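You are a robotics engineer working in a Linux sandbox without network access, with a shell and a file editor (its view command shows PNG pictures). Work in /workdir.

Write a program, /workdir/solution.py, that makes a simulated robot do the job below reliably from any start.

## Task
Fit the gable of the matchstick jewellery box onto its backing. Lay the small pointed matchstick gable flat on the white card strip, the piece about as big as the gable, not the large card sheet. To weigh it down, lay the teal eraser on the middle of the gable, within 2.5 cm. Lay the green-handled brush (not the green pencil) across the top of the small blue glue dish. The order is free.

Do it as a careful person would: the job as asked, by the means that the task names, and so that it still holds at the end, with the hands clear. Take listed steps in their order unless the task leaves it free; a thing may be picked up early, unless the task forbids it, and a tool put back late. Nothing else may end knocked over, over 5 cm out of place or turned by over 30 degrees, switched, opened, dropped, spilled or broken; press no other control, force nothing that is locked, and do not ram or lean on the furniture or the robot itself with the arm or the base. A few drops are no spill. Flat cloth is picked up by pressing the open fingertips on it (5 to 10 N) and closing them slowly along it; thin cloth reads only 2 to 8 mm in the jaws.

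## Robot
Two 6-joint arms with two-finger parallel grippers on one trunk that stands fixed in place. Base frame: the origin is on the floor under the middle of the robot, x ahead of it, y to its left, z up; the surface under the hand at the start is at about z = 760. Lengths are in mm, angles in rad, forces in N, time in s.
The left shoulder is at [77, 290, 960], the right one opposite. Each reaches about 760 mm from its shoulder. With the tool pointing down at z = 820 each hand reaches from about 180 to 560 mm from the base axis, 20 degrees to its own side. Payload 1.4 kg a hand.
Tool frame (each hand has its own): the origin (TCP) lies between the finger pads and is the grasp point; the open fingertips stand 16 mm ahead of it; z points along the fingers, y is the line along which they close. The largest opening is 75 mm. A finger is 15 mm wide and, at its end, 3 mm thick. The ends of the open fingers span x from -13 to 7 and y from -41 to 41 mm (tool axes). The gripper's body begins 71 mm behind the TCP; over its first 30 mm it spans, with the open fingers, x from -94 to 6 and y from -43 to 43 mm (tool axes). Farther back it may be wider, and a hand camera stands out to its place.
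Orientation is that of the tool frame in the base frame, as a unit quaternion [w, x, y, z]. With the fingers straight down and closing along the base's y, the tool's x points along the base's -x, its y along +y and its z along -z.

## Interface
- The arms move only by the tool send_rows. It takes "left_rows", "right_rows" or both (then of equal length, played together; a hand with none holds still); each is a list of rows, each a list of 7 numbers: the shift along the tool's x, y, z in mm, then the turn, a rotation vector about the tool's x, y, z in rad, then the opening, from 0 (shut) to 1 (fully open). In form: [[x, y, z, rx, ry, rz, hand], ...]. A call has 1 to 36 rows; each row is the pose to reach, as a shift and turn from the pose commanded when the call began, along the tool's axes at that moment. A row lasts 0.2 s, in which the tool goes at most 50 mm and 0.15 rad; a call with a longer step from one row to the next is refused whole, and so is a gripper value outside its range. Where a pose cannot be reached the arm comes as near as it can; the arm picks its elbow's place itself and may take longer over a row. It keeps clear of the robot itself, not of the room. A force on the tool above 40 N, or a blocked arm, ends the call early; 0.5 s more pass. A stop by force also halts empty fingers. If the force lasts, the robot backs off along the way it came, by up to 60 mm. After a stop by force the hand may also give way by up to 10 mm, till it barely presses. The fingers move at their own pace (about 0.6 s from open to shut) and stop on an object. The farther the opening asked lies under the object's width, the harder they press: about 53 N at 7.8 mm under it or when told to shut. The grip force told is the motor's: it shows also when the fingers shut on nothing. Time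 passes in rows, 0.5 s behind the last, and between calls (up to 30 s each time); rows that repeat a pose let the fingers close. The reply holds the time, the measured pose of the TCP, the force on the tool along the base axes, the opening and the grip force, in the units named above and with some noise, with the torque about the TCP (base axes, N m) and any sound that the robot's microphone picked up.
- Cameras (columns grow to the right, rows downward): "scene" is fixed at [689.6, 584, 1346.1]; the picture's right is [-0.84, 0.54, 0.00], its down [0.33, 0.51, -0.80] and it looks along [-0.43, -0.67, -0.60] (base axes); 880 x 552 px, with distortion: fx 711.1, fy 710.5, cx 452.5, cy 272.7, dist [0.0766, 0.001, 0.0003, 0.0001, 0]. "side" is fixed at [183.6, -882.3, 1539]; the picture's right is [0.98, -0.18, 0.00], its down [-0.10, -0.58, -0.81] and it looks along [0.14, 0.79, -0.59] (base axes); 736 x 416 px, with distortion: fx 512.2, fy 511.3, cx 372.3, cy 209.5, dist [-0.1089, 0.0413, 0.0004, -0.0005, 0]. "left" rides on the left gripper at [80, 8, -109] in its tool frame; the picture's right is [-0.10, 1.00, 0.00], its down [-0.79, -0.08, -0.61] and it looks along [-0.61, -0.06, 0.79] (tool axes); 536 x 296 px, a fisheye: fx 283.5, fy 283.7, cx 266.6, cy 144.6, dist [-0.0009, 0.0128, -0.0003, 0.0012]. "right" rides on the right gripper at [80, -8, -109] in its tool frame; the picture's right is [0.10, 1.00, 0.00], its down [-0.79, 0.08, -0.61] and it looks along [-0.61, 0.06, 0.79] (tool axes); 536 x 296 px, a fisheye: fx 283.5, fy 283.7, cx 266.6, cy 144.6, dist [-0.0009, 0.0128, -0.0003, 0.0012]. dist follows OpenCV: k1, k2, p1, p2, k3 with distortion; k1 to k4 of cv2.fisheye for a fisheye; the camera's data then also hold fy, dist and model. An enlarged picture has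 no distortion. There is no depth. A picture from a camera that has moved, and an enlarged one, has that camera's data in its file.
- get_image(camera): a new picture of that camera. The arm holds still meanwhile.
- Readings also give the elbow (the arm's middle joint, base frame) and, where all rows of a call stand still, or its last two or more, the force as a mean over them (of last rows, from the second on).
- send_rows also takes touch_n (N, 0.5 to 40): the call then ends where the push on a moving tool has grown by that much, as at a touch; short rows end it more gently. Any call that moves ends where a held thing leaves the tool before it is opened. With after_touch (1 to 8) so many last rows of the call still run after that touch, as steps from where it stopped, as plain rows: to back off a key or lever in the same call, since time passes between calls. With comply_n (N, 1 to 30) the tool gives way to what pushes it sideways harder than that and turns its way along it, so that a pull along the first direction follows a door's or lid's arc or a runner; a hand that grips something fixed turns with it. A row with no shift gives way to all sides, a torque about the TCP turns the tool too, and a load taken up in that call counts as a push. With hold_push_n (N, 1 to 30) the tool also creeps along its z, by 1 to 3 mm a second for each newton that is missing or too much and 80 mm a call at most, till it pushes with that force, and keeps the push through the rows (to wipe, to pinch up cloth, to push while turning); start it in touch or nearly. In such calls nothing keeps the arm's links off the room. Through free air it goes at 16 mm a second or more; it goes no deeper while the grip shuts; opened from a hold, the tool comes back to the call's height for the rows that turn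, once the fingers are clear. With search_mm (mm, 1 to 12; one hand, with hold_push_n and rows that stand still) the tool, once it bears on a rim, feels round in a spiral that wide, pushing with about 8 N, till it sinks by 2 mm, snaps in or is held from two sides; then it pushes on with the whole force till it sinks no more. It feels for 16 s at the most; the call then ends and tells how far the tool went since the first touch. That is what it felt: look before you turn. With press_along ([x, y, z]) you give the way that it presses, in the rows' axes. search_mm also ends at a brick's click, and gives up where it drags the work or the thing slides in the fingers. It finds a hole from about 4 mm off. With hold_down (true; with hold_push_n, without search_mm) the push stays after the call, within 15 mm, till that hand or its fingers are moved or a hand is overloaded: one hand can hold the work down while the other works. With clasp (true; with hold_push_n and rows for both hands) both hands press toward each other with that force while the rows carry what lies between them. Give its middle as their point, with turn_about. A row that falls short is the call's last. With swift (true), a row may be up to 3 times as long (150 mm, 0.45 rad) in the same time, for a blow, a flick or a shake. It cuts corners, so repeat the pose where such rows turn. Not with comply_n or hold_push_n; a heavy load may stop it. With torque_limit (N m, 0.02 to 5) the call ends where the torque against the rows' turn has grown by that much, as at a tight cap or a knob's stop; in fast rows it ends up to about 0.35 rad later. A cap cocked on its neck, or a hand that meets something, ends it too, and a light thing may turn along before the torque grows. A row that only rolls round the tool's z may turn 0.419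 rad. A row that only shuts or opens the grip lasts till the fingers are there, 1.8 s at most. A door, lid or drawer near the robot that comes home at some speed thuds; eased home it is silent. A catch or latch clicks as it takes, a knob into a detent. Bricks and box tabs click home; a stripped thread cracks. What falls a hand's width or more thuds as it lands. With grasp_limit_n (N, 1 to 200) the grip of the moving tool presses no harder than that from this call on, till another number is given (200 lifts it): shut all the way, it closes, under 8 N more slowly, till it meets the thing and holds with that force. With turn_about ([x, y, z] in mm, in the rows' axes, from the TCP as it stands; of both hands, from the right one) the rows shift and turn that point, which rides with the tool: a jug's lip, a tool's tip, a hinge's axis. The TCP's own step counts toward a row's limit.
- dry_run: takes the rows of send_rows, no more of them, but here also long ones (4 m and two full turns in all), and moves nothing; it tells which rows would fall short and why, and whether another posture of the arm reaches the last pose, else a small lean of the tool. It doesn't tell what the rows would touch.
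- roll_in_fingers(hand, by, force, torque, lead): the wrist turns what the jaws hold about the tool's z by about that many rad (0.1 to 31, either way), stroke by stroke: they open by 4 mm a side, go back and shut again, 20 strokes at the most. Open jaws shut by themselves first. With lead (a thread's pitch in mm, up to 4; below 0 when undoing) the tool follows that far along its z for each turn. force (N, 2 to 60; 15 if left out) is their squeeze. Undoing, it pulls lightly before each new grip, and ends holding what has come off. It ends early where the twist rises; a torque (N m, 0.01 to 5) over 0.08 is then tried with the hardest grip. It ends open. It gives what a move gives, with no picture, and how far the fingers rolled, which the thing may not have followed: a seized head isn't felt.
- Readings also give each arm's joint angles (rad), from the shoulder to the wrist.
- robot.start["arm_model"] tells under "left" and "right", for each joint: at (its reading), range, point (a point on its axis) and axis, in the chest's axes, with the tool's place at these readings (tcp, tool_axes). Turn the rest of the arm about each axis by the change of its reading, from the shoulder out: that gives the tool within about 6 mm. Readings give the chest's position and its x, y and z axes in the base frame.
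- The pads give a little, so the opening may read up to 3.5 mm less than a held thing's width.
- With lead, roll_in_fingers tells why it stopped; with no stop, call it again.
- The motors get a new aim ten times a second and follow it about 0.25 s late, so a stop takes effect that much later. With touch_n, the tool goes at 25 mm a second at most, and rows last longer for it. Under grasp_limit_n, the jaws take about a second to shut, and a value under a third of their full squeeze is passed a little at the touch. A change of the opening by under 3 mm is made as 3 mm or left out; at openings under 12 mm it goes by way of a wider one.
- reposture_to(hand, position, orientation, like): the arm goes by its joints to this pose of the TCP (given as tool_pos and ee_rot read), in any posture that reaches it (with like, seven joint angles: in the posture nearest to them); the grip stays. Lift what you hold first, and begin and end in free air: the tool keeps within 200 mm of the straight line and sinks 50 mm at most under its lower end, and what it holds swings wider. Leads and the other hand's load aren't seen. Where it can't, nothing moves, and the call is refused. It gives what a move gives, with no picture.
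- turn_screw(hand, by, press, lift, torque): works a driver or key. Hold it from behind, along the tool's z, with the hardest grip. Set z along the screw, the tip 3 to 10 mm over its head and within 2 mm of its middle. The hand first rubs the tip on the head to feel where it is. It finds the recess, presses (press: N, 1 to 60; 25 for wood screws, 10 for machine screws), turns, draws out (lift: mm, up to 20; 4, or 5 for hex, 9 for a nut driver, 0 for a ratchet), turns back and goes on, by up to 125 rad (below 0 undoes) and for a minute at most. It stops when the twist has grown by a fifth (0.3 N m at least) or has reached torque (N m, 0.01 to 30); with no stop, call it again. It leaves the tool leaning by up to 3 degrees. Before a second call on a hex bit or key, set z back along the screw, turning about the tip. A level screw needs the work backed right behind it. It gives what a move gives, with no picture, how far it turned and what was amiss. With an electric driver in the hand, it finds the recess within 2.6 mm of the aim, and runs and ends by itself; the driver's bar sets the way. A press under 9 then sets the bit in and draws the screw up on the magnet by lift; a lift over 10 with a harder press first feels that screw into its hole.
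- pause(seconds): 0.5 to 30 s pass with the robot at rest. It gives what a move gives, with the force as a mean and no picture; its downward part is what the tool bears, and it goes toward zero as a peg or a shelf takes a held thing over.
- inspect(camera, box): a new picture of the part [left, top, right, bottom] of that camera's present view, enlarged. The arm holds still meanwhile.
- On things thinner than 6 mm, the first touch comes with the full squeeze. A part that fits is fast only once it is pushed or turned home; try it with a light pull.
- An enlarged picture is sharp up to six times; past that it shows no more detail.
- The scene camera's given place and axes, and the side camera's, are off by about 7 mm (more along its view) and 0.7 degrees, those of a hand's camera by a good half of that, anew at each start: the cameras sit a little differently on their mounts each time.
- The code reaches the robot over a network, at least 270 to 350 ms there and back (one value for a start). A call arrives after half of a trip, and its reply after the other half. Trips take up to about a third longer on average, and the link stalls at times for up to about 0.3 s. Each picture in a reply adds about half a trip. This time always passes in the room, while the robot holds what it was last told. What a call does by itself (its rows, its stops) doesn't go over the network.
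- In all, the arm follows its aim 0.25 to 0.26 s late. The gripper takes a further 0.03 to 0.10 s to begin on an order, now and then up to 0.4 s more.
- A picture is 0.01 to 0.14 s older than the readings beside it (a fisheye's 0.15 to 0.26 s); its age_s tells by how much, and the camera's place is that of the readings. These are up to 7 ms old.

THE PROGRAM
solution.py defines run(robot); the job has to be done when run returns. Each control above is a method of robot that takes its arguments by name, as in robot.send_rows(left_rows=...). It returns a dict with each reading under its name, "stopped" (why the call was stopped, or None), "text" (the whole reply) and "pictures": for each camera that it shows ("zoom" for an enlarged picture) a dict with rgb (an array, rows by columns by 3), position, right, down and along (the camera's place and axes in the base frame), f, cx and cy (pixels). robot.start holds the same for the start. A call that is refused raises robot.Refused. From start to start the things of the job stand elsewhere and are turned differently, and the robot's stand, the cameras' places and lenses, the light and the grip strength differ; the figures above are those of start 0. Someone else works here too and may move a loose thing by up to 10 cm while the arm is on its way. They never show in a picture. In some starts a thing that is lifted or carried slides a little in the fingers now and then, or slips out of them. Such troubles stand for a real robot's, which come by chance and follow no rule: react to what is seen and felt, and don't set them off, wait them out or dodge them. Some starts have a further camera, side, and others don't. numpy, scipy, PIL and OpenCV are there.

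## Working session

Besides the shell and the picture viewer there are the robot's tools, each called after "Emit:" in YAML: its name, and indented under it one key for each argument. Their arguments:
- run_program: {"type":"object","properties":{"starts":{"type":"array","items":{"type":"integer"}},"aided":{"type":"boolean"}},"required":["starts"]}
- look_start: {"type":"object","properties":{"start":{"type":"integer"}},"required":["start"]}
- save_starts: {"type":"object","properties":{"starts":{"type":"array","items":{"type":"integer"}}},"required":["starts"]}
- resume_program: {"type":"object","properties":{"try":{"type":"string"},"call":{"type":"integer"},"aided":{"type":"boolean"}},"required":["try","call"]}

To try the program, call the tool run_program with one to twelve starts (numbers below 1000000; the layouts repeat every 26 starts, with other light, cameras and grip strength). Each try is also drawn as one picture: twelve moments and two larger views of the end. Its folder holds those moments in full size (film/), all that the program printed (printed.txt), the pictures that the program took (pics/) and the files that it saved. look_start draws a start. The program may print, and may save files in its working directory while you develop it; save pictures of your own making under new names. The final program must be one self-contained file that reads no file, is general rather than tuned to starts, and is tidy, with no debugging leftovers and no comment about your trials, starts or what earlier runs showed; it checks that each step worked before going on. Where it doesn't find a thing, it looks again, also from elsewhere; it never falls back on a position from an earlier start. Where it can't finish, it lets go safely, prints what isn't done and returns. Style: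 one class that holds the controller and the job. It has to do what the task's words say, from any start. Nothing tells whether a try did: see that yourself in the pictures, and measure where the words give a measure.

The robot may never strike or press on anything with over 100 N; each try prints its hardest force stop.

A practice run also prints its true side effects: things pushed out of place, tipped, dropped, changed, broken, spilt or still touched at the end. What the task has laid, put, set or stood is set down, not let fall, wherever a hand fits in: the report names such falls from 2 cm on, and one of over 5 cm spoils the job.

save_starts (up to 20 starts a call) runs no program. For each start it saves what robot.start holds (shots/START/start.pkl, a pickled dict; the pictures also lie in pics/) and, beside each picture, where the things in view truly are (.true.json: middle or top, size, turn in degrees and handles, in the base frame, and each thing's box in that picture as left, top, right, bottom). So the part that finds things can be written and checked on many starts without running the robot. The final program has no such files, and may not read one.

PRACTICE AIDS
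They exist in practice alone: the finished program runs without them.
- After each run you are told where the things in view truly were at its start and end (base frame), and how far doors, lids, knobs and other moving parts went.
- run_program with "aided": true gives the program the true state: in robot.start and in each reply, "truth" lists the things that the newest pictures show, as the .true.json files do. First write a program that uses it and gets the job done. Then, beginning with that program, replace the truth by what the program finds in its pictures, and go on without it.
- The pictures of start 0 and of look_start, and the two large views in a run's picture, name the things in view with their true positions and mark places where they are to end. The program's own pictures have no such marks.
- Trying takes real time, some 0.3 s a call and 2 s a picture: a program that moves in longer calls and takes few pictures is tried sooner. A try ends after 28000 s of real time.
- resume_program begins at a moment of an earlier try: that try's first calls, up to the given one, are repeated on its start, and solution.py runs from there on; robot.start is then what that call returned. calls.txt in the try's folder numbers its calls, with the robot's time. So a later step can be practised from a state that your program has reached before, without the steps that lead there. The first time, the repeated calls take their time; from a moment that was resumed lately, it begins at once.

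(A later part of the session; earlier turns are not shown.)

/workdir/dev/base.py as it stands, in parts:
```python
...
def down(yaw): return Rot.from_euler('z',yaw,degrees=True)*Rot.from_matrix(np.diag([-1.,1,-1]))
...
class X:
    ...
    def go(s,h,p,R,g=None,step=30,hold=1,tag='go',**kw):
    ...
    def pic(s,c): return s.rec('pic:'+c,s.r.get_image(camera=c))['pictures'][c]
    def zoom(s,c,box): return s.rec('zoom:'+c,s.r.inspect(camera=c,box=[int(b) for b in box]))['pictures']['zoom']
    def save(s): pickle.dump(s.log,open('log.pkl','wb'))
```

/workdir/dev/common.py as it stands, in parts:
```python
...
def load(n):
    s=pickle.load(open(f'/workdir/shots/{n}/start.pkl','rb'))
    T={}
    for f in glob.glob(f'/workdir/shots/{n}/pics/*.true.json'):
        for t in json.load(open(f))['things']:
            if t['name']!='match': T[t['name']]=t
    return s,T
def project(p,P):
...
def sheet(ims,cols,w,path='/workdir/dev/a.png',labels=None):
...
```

View /workdir/dev/a.png

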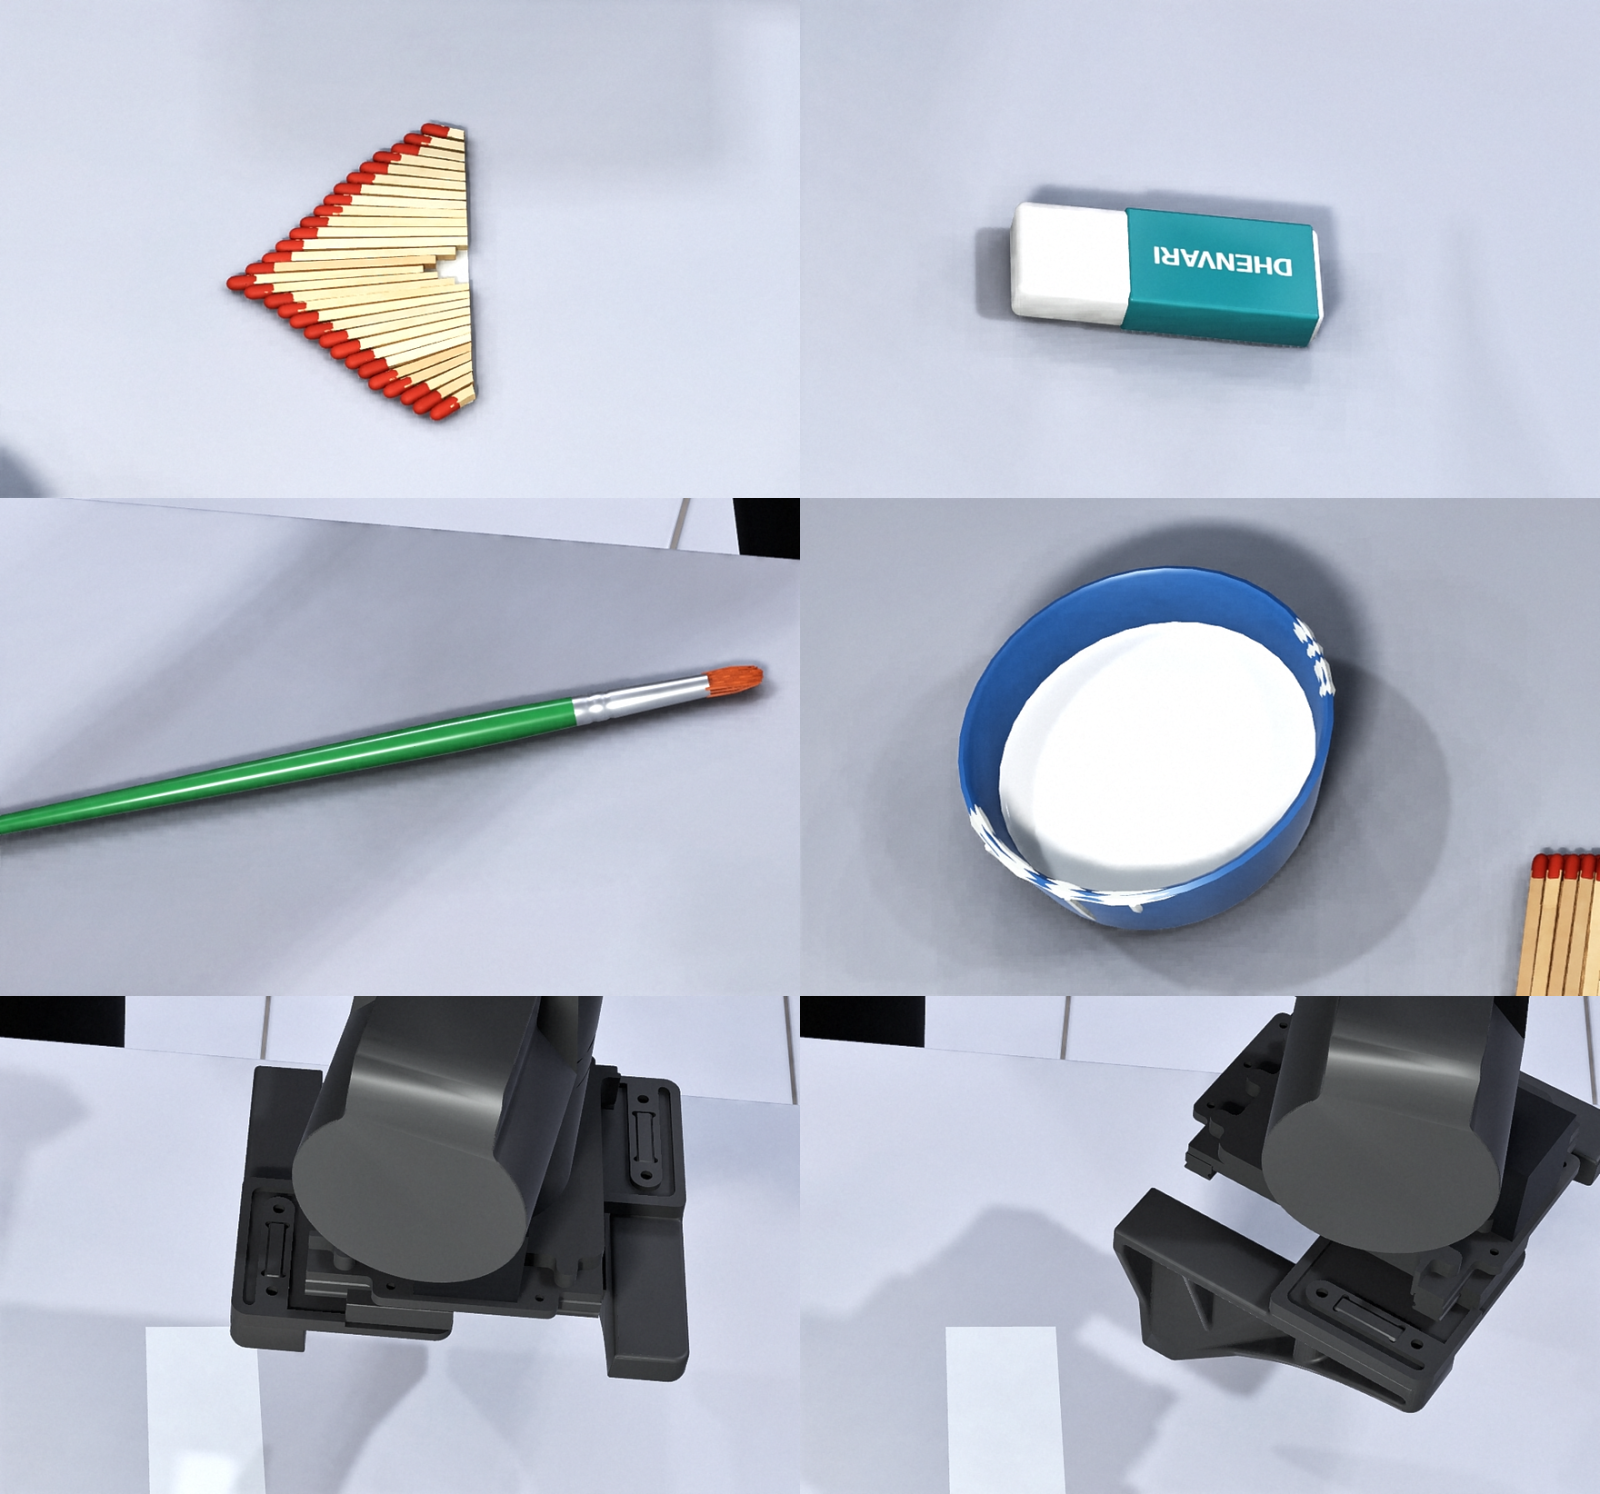

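View /workdir/dev/b.png

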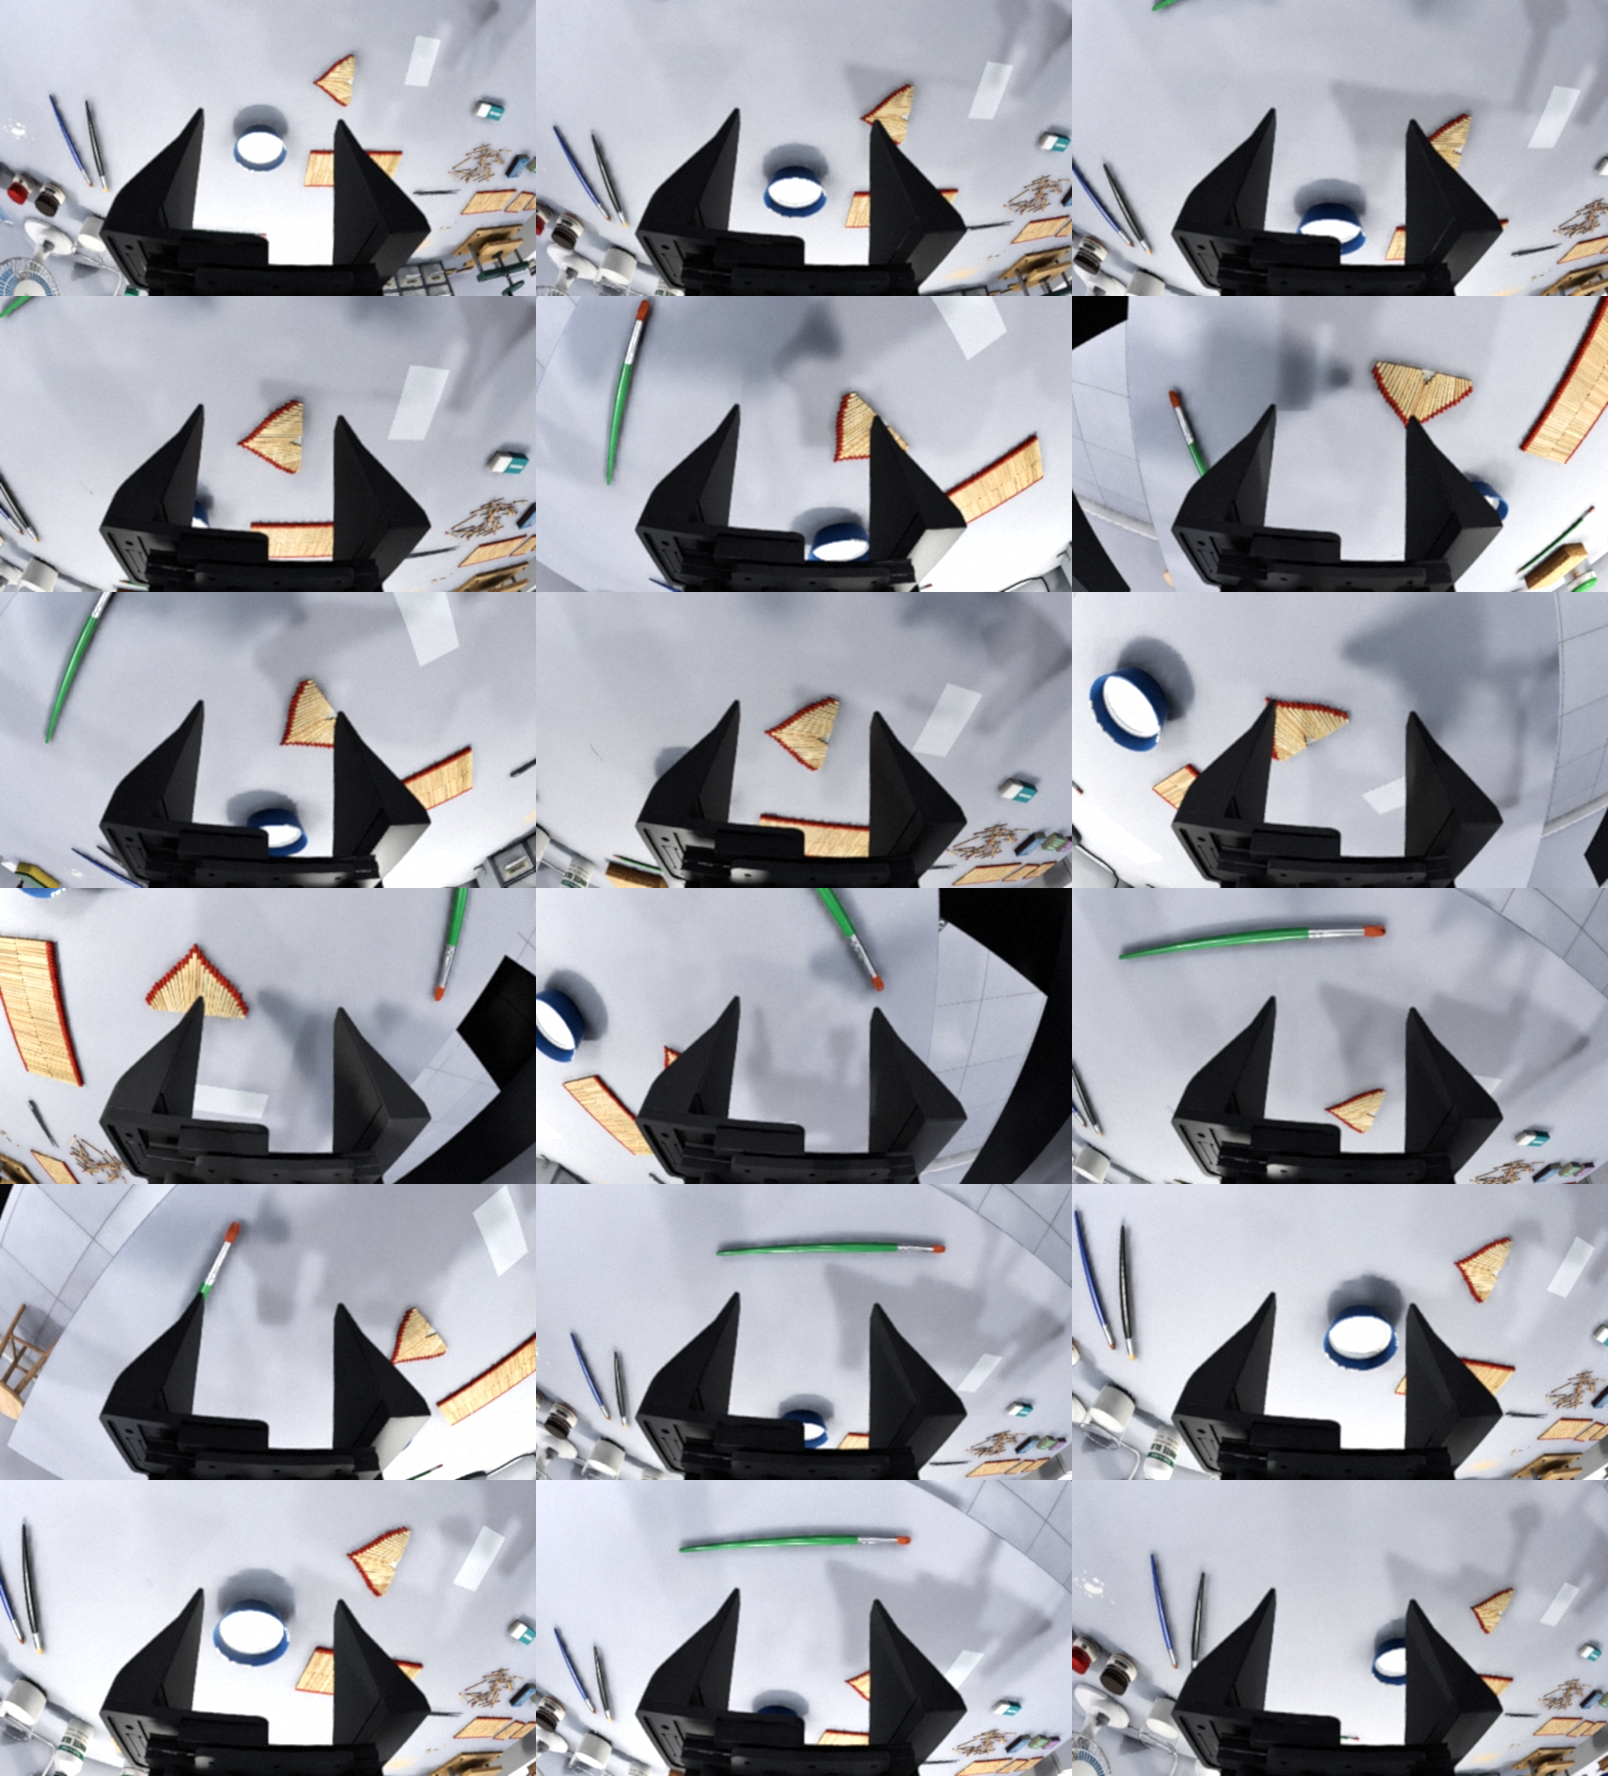

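```bash
cd /workdir/dev; cat > m1.py <<'E'
from common import *
def local(p,c,yaw,z,hx,hy,res):
    a=np.radians(yaw);u=np.array([np.cos(a),np.sin(a)]);v=np.array([-np.sin(a),np.cos(a)])
    X,Y=np.meshgrid(np.arange(-hx,hx,res),np.arange(hy,-hy,-res))
    P=np.dstack([c[0]+X*u[0]+Y*v[0],c[1]+X*u[1]+Y*v[1],np.full(X.shape,z)])
    uv=project(p,P).astype(np.float32)
    return cv2.remap(p['rgb'],uv[...,0],uv[...,1],cv2.INTER_CUBIC)
if __name__=='__main__':
  ims=[]
  for n in (0,6,25):
    L=pickle.load(open(f'../runs/004_start{n}/log.pkl','rb'))
    z=[r for t,r,c in L if t=='zoom:scene']
    T={t['name']:t for t in L[0][1]['truth']}
    t=T['matchstick gable']
    im=local(z[0]['pictures']['zoom'],t['centre'],t['yaw'],762.5,55,55,0.2)
    for k in range(0,550,50): im[k,::4]=0; im[::4,k]=0
    ims.append(im)
  for n in (0,):
    L=pickle.load(open(f'../runs/004_start{n}/log.pkl','rb'))
    z=[r['pictures']['zoom'] for t,r,c in L if t=='zoom:scene']
    ims+=[z[4]['rgb'][:,150:700],z[5]['rgb'][:,150:700],z[6]['rgb'][:,150:700]]
    ims+=[r['pictures']['zoom']['rgb'] for t,r,c in L if t in('zoom:right',)]
  sheet(ims,3,550)
E
python3 m1.py
```

```text
(no output)
```

View /workdir/dev/a.png

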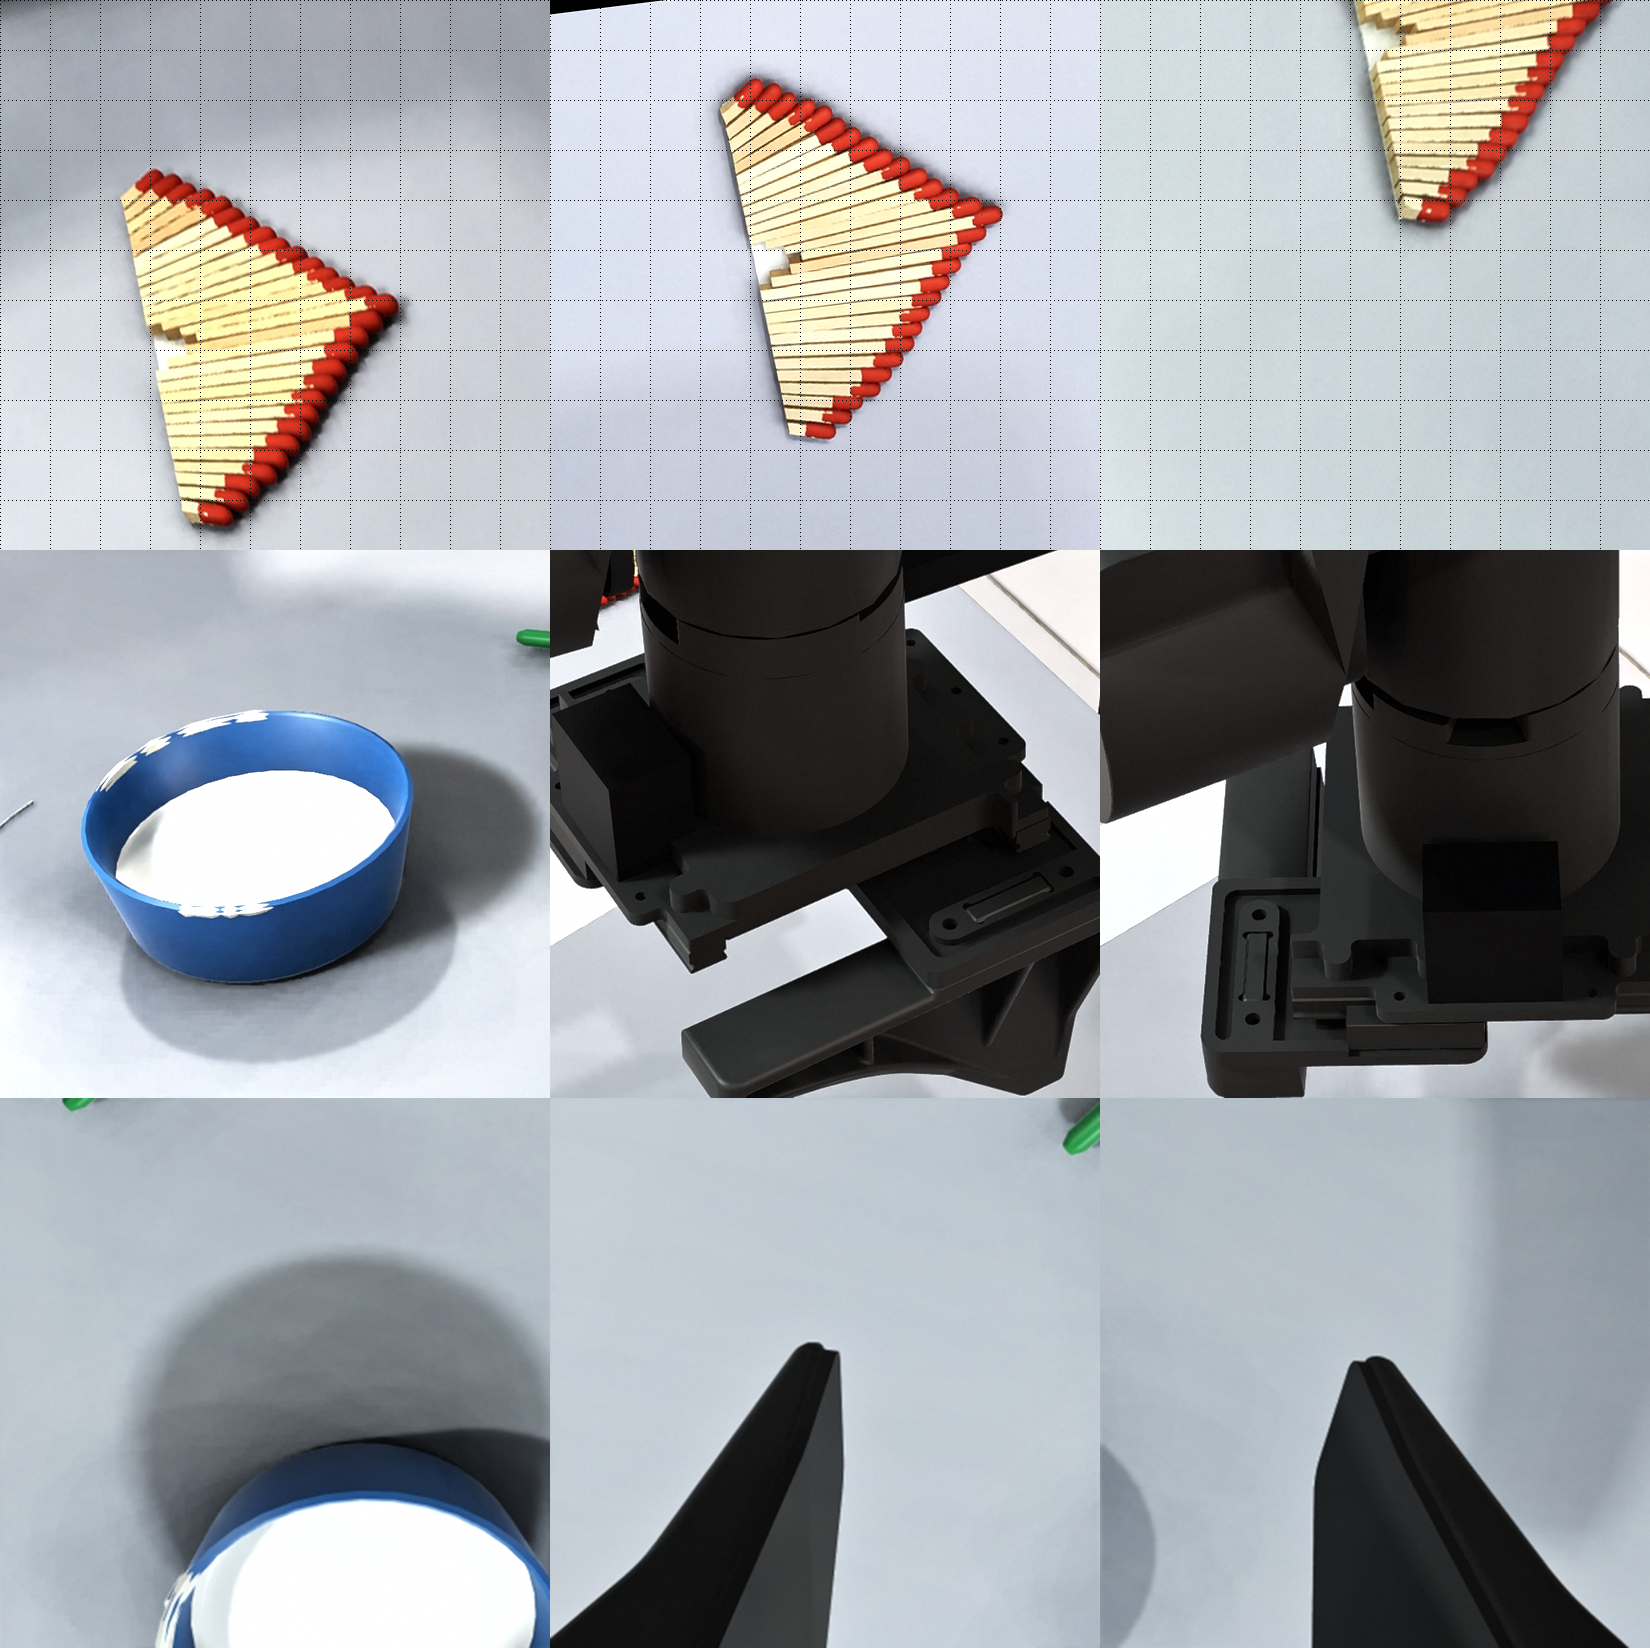

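```bash
cd /workdir; (cat dev/base.py; cat <<'E'
def run(robot):
    x=X(robot)
    g=np.array(x.T['matchstick gable']['centre']); 
    x.go('left',[300,330,950],down(0))
    x.go('right',[400,-150,830],down(0))
    sd=robot.start['pictures']['side']; u,v=project(sd,[410,-187,840]); x.zoom('side',[u-40,v-30,u+40,v+30])
    x.go('left',[400,30,900],down(-90)); x.pic('left')
    x.go('right',[400,-150,830],down(0),g=0); x.pic('left')
    x.go('right',[400,-130,860],down(0),g=0); p=x.pic('left'); u,v=project(p,[405,-130,860]); x.zoom('left',[u-45,v-45,u+45,v+45])
    x.go('right',[400,-130,860],down(0),g=1); p=x.pic('left'); x.zoom('left',[u-45,v-45,u+45,v+45])
    x.go('left',[300,330,950],down(0))
    for h in('right','left'):
        sg=1 if h=='right' else -1
        for yaw in (0,-30,-60,-90,-60,-30,0,30,60,90,60,30,0):
            R=down(yaw)
            x.go(h,[g[0],g[1],805]+R.apply([-8,0,0]),R); p=x.pic(h)
            x.zoom(h,[180,10,356,186])
        x.go(h,[g[0],g[1],900],down(0))
        x.go(h,[300,-330*sg,950],down(0))
        x.pic('scene')
    x.save()
E
) > solution.py
```

```text
(no output)
```

Emit:
run_program:
  starts: [6,12]
  aided: true

```text
start 6: the program ran to its end; ended at 117 s after 98 calls; force stops 0; side effects: none; picture: runs/005_start6/film.png
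truly, at the start (base frame, mm): matchstick gable middle [447.0, 41.0, 762.0], turned -91.0 degrees; card strip middle [400.0, 150.0, 760.0], its own corners [[364.0, 164.0, 760.0], [369.0, 127.0, 760.0], [436.0, 135.0, 760.0], [432.0, 172.0, 760.0]], 100% lying open; eraser middle [442.0, 310.0, 766.0], turned -90.0 degrees; glue brush middle [318.0, -94.0, 764.0], turned 112.0 degrees; glue dish middle [553.0, -39.0, 773.0], turned 90.0 degrees; match middle [516.0, 351.0, 761.0], turned -66.0 degrees; match middle [530.0, 340.0, 761.0], turned -71.0 degrees; match middle [526.0, 356.0, 764.0], turned 33.0 degrees; varnish brush middle [602.0, -294.0, 766.0], turned -4.0 degrees; match middle [556.0, 324.0, 761.0], turned -43.0 degrees; long matchstick panel middle [588.0, 112.0, 763.0], turned -90.0 degrees; match middle [521.0, 386.0, 761.0], turned -92.0 degrees; match middle [536.0, 368.0, 761.0], turned 113.0 degrees; match middle [536.0, 373.0, 764.0], turned 7.0 degrees; paint brush middle [596.0, -343.0, 765.0], turned 7.0 degrees; match middle [574.0, 340.0, 761.0], turned 106.0 degrees
truly, at the end (base frame, mm): matchstick gable middle [461.0, -43.0, 762.0], turned -112.0 degrees; card strip middle [400.0, 150.0, 760.0], its own corners [[364.0, 164.0, 760.0], [369.0, 127.0, 760.0], [436.0, 135.0, 760.0], [432.0, 172.0, 760.0]], 100% lying open; eraser middle [442.0, 310.0, 766.0], turned -90.0 degrees; glue brush middle [318.0, -94.0, 764.0], turned 112.0 degrees; glue dish middle [553.0, -39.0, 773.0], turned 90.0 degrees; match middle [516.0, 351.0, 761.0], turned -66.0 degrees; match middle [526.0, 356.0, 764.0], turned 33.0 degrees; match middle [521.0, 386.0, 761.0], turned -92.0 degrees; match middle [530.0, 340.0, 761.0], turned -71.0 degrees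; match middle [516.0, 426.0, 761.0], turned -88.0 degrees; match middle [536.0, 368.0, 761.0], turned 113.0 degrees; match middle [536.0, 373.0, 764.0], turned 7.0 degrees; match middle [533.0, 401.0, 761.0], turned -79.0 degrees; match middle [536.0, 415.0, 764.0], turned 65.0 degrees; match middle [535.0, 424.0, 764.0], turned 64.0 degrees; match middle [556.0, 324.0, 761.0], turned -43.0 degrees
truly, parts that move: tweezer leg turns from 0 (shut) to 4 (open) degrees: -0 at the start, -0 to -0 on the way, -0 at the end

start 12: the program ran to its end; ended at 107 s after 98 calls; force stops 0; side effects: none; picture: runs/005_start12/film.png
truly, at the start (base frame, mm): matchstick gable middle [447.0, -52.0, 762.0], turned 70.0 degrees; card strip middle [400.0, 50.0, 760.0], its own corners [[364.0, 64.0, 760.0], [368.0, 27.0, 760.0], [436.0, 35.0, 760.0], [432.0, 72.0, 760.0]], 100% lying open; eraser middle [361.0, 116.0, 766.0], turned -90.0 degrees; glue brush middle [332.0, -205.0, 764.0], turned 129.0 degrees; glue dish middle [595.0, -216.0, 773.0], turned 170.0 degrees; long matchstick panel middle [588.0, 12.0, 763.0], turned -90.0 degrees; match middle [516.0, 251.0, 761.0], turned -66.0 degrees; match middle [526.0, 256.0, 764.0], turned 33.0 degrees; match middle [521.0, 286.0, 761.0], turned -92.0 degrees; match middle [536.0, 273.0, 764.0], turned 7.0 degrees; match middle [587.0, 224.0, 761.0], turned -114.0 degrees; match middle [578.0, 247.0, 764.0], turned 84.0 degrees; match middle [533.0, 301.0, 761.0], turned -79.0 degrees; match middle [516.0, 326.0, 761.0], turned -88.0 degrees; match middle [563.0, 286.0, 764.0], turned 23.0 degrees; match middle [536.0, 315.0, 764.0], turned 65.0 degrees
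truly, at the end (base frame, mm): matchstick gable middle [437.0, -65.0, 762.0], turned 78.0 degrees; card strip middle [400.0, 50.0, 760.0], its own corners [[364.0, 64.0, 760.0], [368.0, 27.0, 760.0], [436.0, 35.0, 760.0], [432.0, 72.0, 760.0]], 100% lying open; eraser middle [361.0, 116.0, 766.0], turned -90.0 degrees; glue brush middle [332.0, -205.0, 764.0], turned 129.0 degrees; glue dish middle [595.0, -216.0, 773.0], turned 170.0 degrees; match middle [516.0, 326.0, 761.0], turned -88.0 degrees; matchbox middle [545.0, 395.0, 767.0], turned 8.0 degrees; blue matchbox tray middle [545.0, 395.0, 764.0], slid to 0.0 (shut 0.0, open 40.0); match middle [535.0, 324.0, 764.0], turned 64.0 degrees; matchbox middle [535.0, 480.0, 767.0], turned -96.0 degrees; match middle [536.0, 315.0, 764.0], turned 65.0 degrees; match middle [521.0, 286.0, 761.0], turned -92.0 degrees; green matchbox tray middle [535.0, 480.0, 764.0], slid to 0.0 (shut 0.0, open 40.0); match middle [533.0, 301.0, 761.0], turned -79.0 degrees; match middle [544.0, 327.0, 761.0], turned 94.0 degrees; match middle [516.0, 251.0, 761.0], turned -66.0 degrees
truly, parts that move: blue matchbox tray slides from 0 (shut) to 40 (open) mm: 0 at the start, 0 to 0 on the way, 0 at the end; tweezer leg turns from 0 (shut) to 4 (open) degrees: -0 at the start, -0 to -0 on the way, -0 at the end; green matchbox tray slides from 0 (shut) to 40 (open) mm: 0 at the start, 0 to 0 on the way, 0 at the end
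```

```bash
cd /workdir/dev; python3 -c "
from common import *
for n in (6,12):
  L=pickle.load(open(f'../runs/005_start{n}/log.pkl','rb'))
  prev=None
  for i,(t,r,c) in enumerate(L):
    g=[a for a in r.get('truth',[]) if a['name']=='matchstick gable']
    if g and (g[0]['centre'],g[0]['yaw'])!=prev: prev=(g[0]['centre'],g[0]['yaw']); print(n,i,t,prev)
  print([(i,r['right_tool_pos']) for i,(t,r,c) in enumerate(L[:25]) if 'right_tool_pos' in r])
L=pickle.load(open('../runs/005_start12/log.pkl','rb'))
z=[list(r['pictures'].values())[0]['rgb'] for t,r,c in L[1:] if r['pictures']]
sheet([z[0],z[3],z[5],z[7],z[9],z[11],z[13],z[21],z[25]],3,560)
"
```

```text
6 0 start ([447.0, 41.0, 762.0], -91.0)
6 15 go:right ([480.0, -10.0, 762.0], -90.0)
6 16 pic:right ([486.0, -20.0, 762.0], -90.0)
6 24 go:right ([485.0, -23.0, 762.0], -90.0)
6 45 go:right ([473.0, -36.0, 762.0], -102.0)
6 48 go:right ([461.0, -43.0, 762.0], -112.0)
[(0, [312.4, -114.2, 943.3]), (1, [312.5, -114.1, 943.3]), (2, [396.8, -150.7, 833.0]), (4, [397.0, -150.8, 833.0]), (6, [399.0, -150.0, 832.5]), (8, [400.0, -148.6, 835.0]), (11, [400.8, -148.4, 835.6]), (14, [400.8, -148.3, 835.5]), (15, [453.1, 10.2, 789.9]), (18, [443.2, 6.7, 778.5]), (21, [442.1, 2.2, 777.7]), (24, [441.8, -0.5, 778.2])]
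12 0 start ([447.0, -52.0, 762.0], 70.0)
12 39 go:right ([444.0, -54.0, 762.0], 71.0)
12 42 go:right ([437.0, -65.0, 762.0], 78.0)
[(0, [294.9, -156.2, 990.0]), (1, [295.1, -156.3, 990.0]), (2, [396.0, -150.6, 833.7]), (4, [396.3, -150.7, 833.7]), (6, [397.1, -151.6, 833.6]), (8, [398.7, -148.7, 837.5]), (11, [399.8, -148.2, 838.2]), (14, [399.7, -148.1, 838.1]), (15, [453.6, -70.3, 784.9]), (18, [448.3, -69.1, 777.9]), (21, [447.3, -71.9, 777.3]), (24, [444.5, -75.4, 777.0])]
```

View /workdir/dev/a.png

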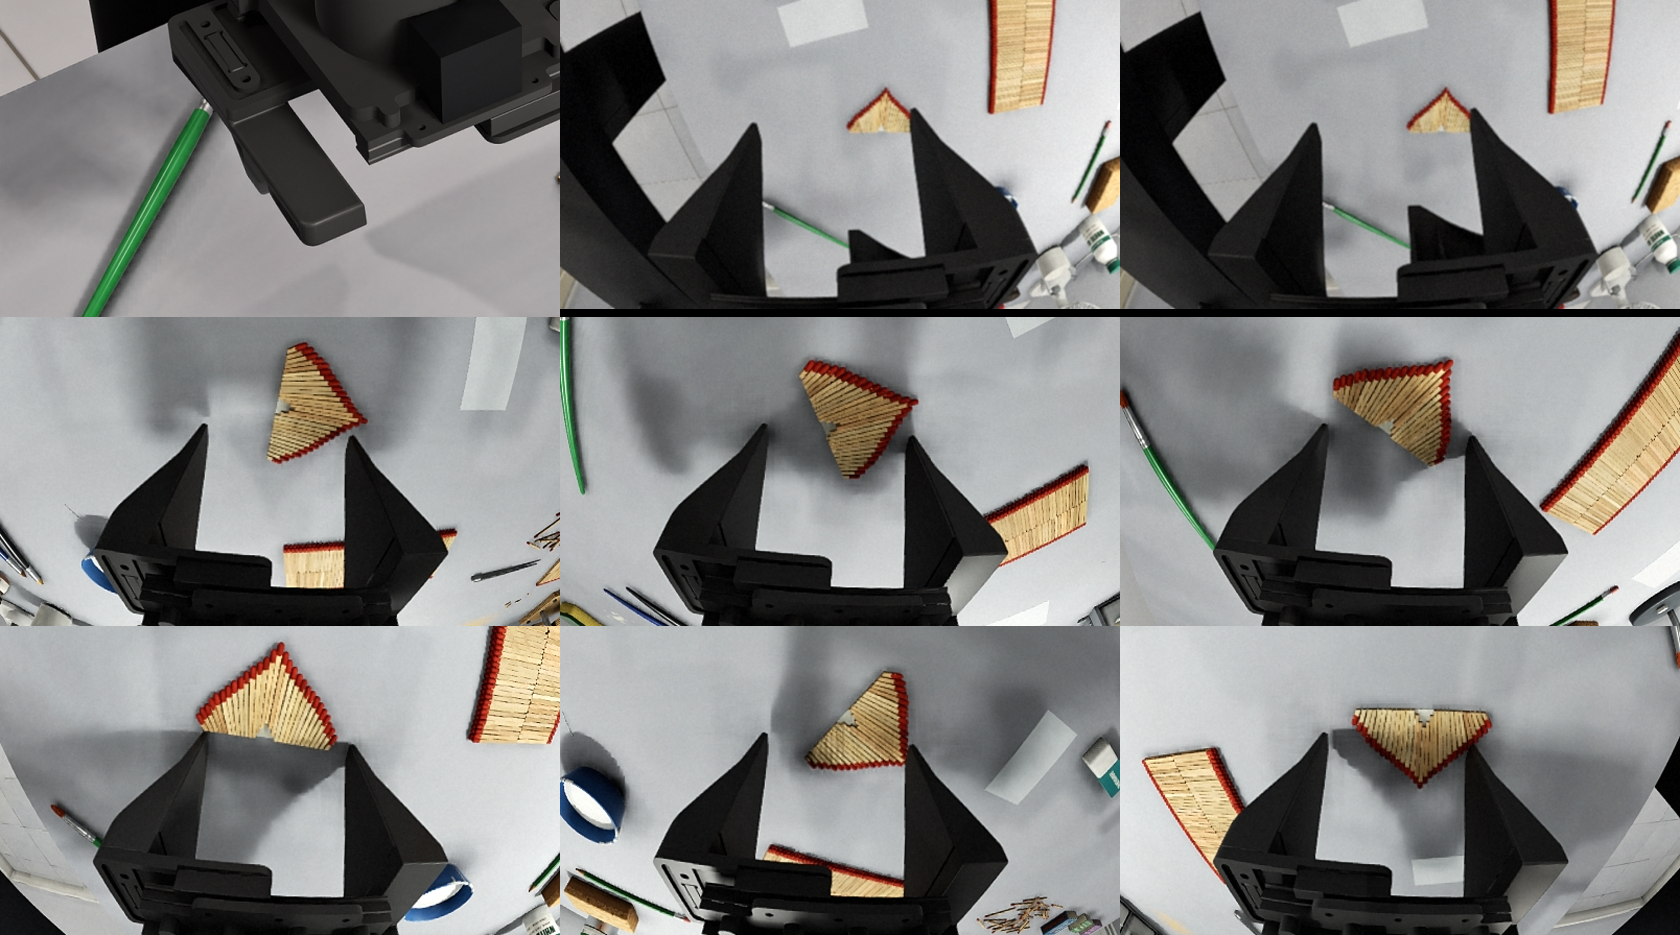

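```bash
cd /workdir/dev; python3 -c "
from common import *
L=pickle.load(open(f'../runs/005_start12/log.pkl','rb'))
for i in (4,8,11,14,15):
    t,r,c=L[i]; print(i,t,r['stopped'],[k for k in r if not k.startswith(('left_','right_'))]); print('\n'.join(l for l in r['text'].split('\n') if not l.startswith(('left_','right_','chest')) or 'tool_pos' in l))
for i,(t,r,c) in enumerate(L):
    if t.startswith('go'):
        h=t[3:]; print(i,t,c[h][0].round(),r[h+'_tool_pos'],r[h+'_joint angles'],r[h+'_wrist_force'],[l for l in r['text'].split('\n') if 'short' in l])
" | cut -c1-260
```

```text
4 go:left None ['stopped', 'text', 'clock', "left joints allow a turn about the tool's z of", 'chest position', 'chest axes', 'truth', 'pictures']
clock: 9.5
left_tool_pos: [400.1, 31.0, 900.5]
right_tool_pos: [396.3, -150.7, 833.7]
left joints allow a turn about the tool's z of: [1.222, -2.967]
8 go:right None ['stopped', 'text', 'clock', 'right hand out of reach, approached as far as the arm can', "right joints allow a turn about the tool's z of", 'chest position', 'chest axes', 'truth', 'pictures']
clock: 13.2
left_tool_pos: [400.1, 30.9, 900.6]
right_tool_pos: [398.7, -148.7, 837.5]
right hand out of reach, approached as far as the arm can: row 1 (row 1: the arm would meet the other arm; short by 11.0 mm and 0.0 rad)
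right joints allow a turn about the tool's z of: [1.745, 0.0]
11 go:right None ['stopped', 'text', 'clock', "right joints allow a turn about the tool's z of", 'chest position', 'chest axes', 'truth', 'pictures']
clock: 15.8
left_tool_pos: [400.1, 30.8, 900.6]
right_tool_pos: [399.8, -148.2, 838.2]
right joints allow a turn about the tool's z of: [1.745, 0.0]
14 go:left None ['stopped', 'text', 'clock', "left joints allow a turn about the tool's z of", 'chest position', 'chest axes', 'truth', 'pictures']
clock: 20.5
left_tool_pos: [302.3, 330.3, 949.6]
right_tool_pos: [399.7, -148.1, 838.1]
left joints allow a turn about the tool's z of: [2.094, -2.269]
15 go:right None ['stopped', 'text', 'clock', "right joints allow a turn about the tool's z of", 'chest position', 'chest axes', 'truth', 'pictures']
clock: 22.3
left_tool_pos: [302.2, 330.3, 949.6]
right_tool_pos: [453.6, -70.3, 784.9]
right joints allow a turn about the tool's z of: [1.571, -2.618]
1 go:left [300. 330. 950.] [298.9, 331.8, 950.0] [-0.108, 0.051, 0.0, 1.892, 1.194, 1.576, -0.106] [-3.5, -1.5, -1.7] []
2 go:right [ 400. -150.  830.] [396.0, -150.6, 833.7] [0.372, 0.634, 0.0, 1.58, 0.929, 1.566, 0.375] [-4.6, -1.4, 0.2] []
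4 go:left [400.  30. 900.] [400.1, 31.0, 900.5] [0.742, 0.796, 0.0, 1.03, 1.309, 1.567, -0.824] [-5.2, 4.1, 0.0] []
6 go:right [ 400. -150.  830.] [397.1, -151.6, 833.6] [0.372, 0.635, 0.0, 1.578, 0.93, 1.571, 0.374] [-4.9, -1.3, 1.2] []
8 go:right [ 400. -130.  860.] [398.7, -148.7, 837.5] [0.377, 0.637, 0.0, 1.557, 0.946, 1.571, 0.377] [-5.7, -3.9, -0.2] ['right hand out of reach, approached as far as the arm can: row 1 (row 1: the arm would meet the other arm; short by 11.0 mm and 0.0 rad)'
11 go:right [ 400. -130.  860.] [399.8, -148.2, 838.2] [0.377, 0.639, 0.0, 1.55, 0.949, 1.571, 0.377] [-0.8, -0.7, 0.6] []
14 go:left [300. 330. 950.] [302.3, 330.3, 949.6] [-0.101, 0.065, 0.0, 1.878, 1.196, 1.574, -0.105] [3.5, -0.3, 0.8] []
15 go:right [455. -52. 805.] [453.6, -70.3, 784.9] [0.483, 1.045, 0.0, 1.031, 1.054, 1.571, 0.482] [-6.5, -4.0, 1.0] []
18 go:right [454. -56. 805.] [448.3, -69.1, 777.9] [0.452, 0.998, 0.0, 1.159, 1.0, 1.562, 0.962] [9.2, 5.5, -0.6] []
21 go:right [451. -59. 805.] [447.3, -71.9, 777.3] [0.433, 0.895, 0.0, 1.358, 0.897, 1.566, 1.47] [3.7, 2.6, -0.7] []
24 go:right [447. -60. 805.] [444.5, -75.4, 777.0] [0.435, 0.801, 0.0, 1.536, 0.815, 1.56, 1.997] [4.5, 1.4, -0.8] []
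27 go:right [451. -59. 805.] [449.8, -73.5, 784.5] [0.428, 0.874, 0.0, 1.363, 0.901, 1.569, 1.477] [-5.0, -2.7, 1.0] []
30 go:right [454. -56. 805.] [454.2, -73.8, 784.1] [0.44, 0.976, 0.0, 1.175, 0.988, 1.569, 0.976] [-5.9, -3.2, 1.2] []
33 go:right [455. -52. 805.] [456.0, -68.5, 784.3] [0.483, 1.07, 0.0, 0.991, 1.079, 1.569, 0.496] [-1.8, 0.5, -0.2] []
36 go:right [454. -48. 805.] [454.3, -65.5, 784.0] [0.534, 1.103, 0.0, 0.929, 1.107, 1.569, 0.021] [-5.7, -4.5, -0.1] []
39 go:right [451. -45. 805.] [452.2, -61.6, 780.2] [0.588, 1.087, 0.0, 0.974, 1.08, 1.569, -0.452] [4.5, 1.8, 0.4] []
42 go:right [447. -44. 805.] [448.0, -61.4, 779.3] [0.627, 1.005, 0.0, 1.134, 1.005, 1.567, -0.93] [4.3, 2.9, 0.7] []
45 go:right [451. -45. 805.] [450.0, -58.6, 784.2] [0.595, 1.072, 0.0, 0.988, 1.077, 1.567, -0.464] [-8.9, -6.1, 2.0] []
48 go:right [454. -48. 805.] [453.0, -61.8, 784.1] [0.543, 1.101, 0.0, 0.929, 1.105, 1.567, 0.005] [-0.2, 0.0, 0.7] []
51 go:right [455. -52. 805.] [449.9, -66.3, 777.5] [0.492, 1.087, 0.0, 0.988, 1.084, 1.56, 0.476] [7.3, 4.9, 0.1] []
54 go:right [447. -52. 900.] [443.1, -68.9, 867.8] [0.494, 0.97, 0.0, 0.848, 1.342, 1.562, 0.485] [-0.1, 0.3, -1.9] []
55 go:right [ 300. -330.  950.] [302.4, -345.5, 926.6] [-0.161, 0.089, 0.0, 1.946, 1.103, 1.567, -0.159] [3.6, -0.2, 0.8] []
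57 go:left [455. -52. 805.] [440.7, -14.5, 823.5] [0.635, 1.347, 0.0, 0.283, 1.499, 1.566, 0.635] [2.1, 0.2, 0.9] ['left hand out of reach, approached as far as the arm can: row 14 (row 14: joint 4 at its end (1 is at the shoulder); short by 15.0 mm and 0.0 ra
60 go:left [454. -56. 805.] [438.1, -10.6, 816.4] [0.641, 1.347, 0.0, 0.312, 1.484, 1.569, 0.552] [1.8, 0.5, -0.2] ['left hand out of reach, approached as far as the arm can: row 2 (row 2: joint 4 at its end (1 is at the shoulder); short by 2.0 mm and 0.105 ra
63 go:left [451. -59. 805.] [434.7, -11.5, 813.9] [0.654, 1.346, 0.0, 0.326, 1.473, 1.571, 0.454] [1.8, -1.7, -1.2] ['left hand out of reach, approached as far as the arm can: row 2 (row 2: joint 4 at its end (1 is at the shoulder); short by 2.0 mm and 0.105 r
66 go:left [447. -60. 805.] [435.7, -12.6, 823.2] [0.663, 1.344, 0.0, 0.29, 1.491, 1.571, 0.354] [-3.1, 1.2, 0.7] ['left hand out of reach, approached as far as the arm can: row 2 (row 2: joint 4 at its end (1 is at the shoulder); short by 2.0 mm and 0.105 rad
69 go:left [451. -59. 805.] [431.9, -7.8, 810.3] [0.623, 1.152, 0.0, 0.726, 1.269, 1.569, 0.824] [5.4, -4.3, -1.0] []
72 go:left [454. -56. 805.] [429.4, -5.0, 812.1] [0.602, 0.998, 0.0, 1.016, 1.134, 1.571, 1.328] [10.1, -6.0, -0.9] []
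75 go:left [455. -52. 805.] [428.1, -2.1, 811.9] [0.599, 0.876, 0.0, 1.244, 1.025, 1.573, 1.85] [4.6, -2.8, -1.4] []
78 go:left [454. -48. 805.] [426.9, 1.3, 811.5] [0.599, 0.834, 0.0, 1.323, 0.99, 1.567, 2.044] [4.6, -3.1, -0.8] ['left hand out of reach, approached as far as the arm can: row 3 (row 3: joint 6 at its end (1 is at the shoulder); short by 2.0 mm and 0.122 rad)
81 go:left [451. -45. 805.] [426.7, 1.6, 811.6] [0.599, 0.831, 0.0, 1.328, 0.988, 1.566, 2.047] [4.3, -3.9, -0.7] ['left hand out of reach, approached as far as the arm can: row 1 (row 1: joint 6 at its end (1 is at the shoulder); short by 1.0 mm and 0.105 rad
84 go:left [447. -44. 805.] [426.8, 2.0, 811.5] [0.597, 0.831, 0.0, 1.328, 0.988, 1.566, 2.047] [3.9, -2.2, -1.4] ['left hand out of reach, approached as far as the arm can: row 1 (row 1: joint 6 at its end (1 is at the shoulder); short by 1.0 mm and 0.105 rad
87 go:left [451. -45. 805.] [432.8, -2.3, 820.8] [0.586, 0.925, 0.0, 1.117, 1.084, 1.564, 1.524] [-4.8, 2.1, -0.5] []
90 go:left [454. -48. 805.] [436.1, -4.3, 821.6] [0.6, 1.059, 0.0, 0.859, 1.206, 1.564, 1.021] [-5.6, 4.0, 0.0] []
93 go:left [455. -52. 805.] [438.0, -8.1, 820.9] [0.637, 1.237, 0.0, 0.513, 1.375, 1.566, 0.531] [-1.8, 3.2, 1.4] []
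96 go:left [447. -52. 900.] [433.3, -6.6, 860.8] [0.641, 1.251, 0.0, 0.326, 1.546, 1.567, 0.534] [-4.1, 3.8, 1.0] ['left hand out of reach, approached as far as the arm can: row 2 (row 2: joint 4 at its end (1 is at the shoulder); short by 9.0 mm and 0.0 rad)'
97 go:left [300. 330. 950.] [329.3, 390.9, 895.7] [-0.269, 0.257, 0.0, 1.876, 1.016, 1.569, -0.379] [1.9, -0.3, -1.3] []
```

```bash
cd /workdir/dev; python3 -c "
from common import *
ims=[];lab=[]
for n in (6,12):
  L=pickle.load(open(f'../runs/005_start{n}/log.pkl','rb'))
  for i,(t,r,c) in enumerate(L):
    if t in('zoom:right','zoom:left') and i>14: ims.append(r['pictures']['zoom']['rgb']);lab.append(f'{n}:{i}')
sheet(ims,11,170,labels=lab)
"
```

```text
(no output)
```

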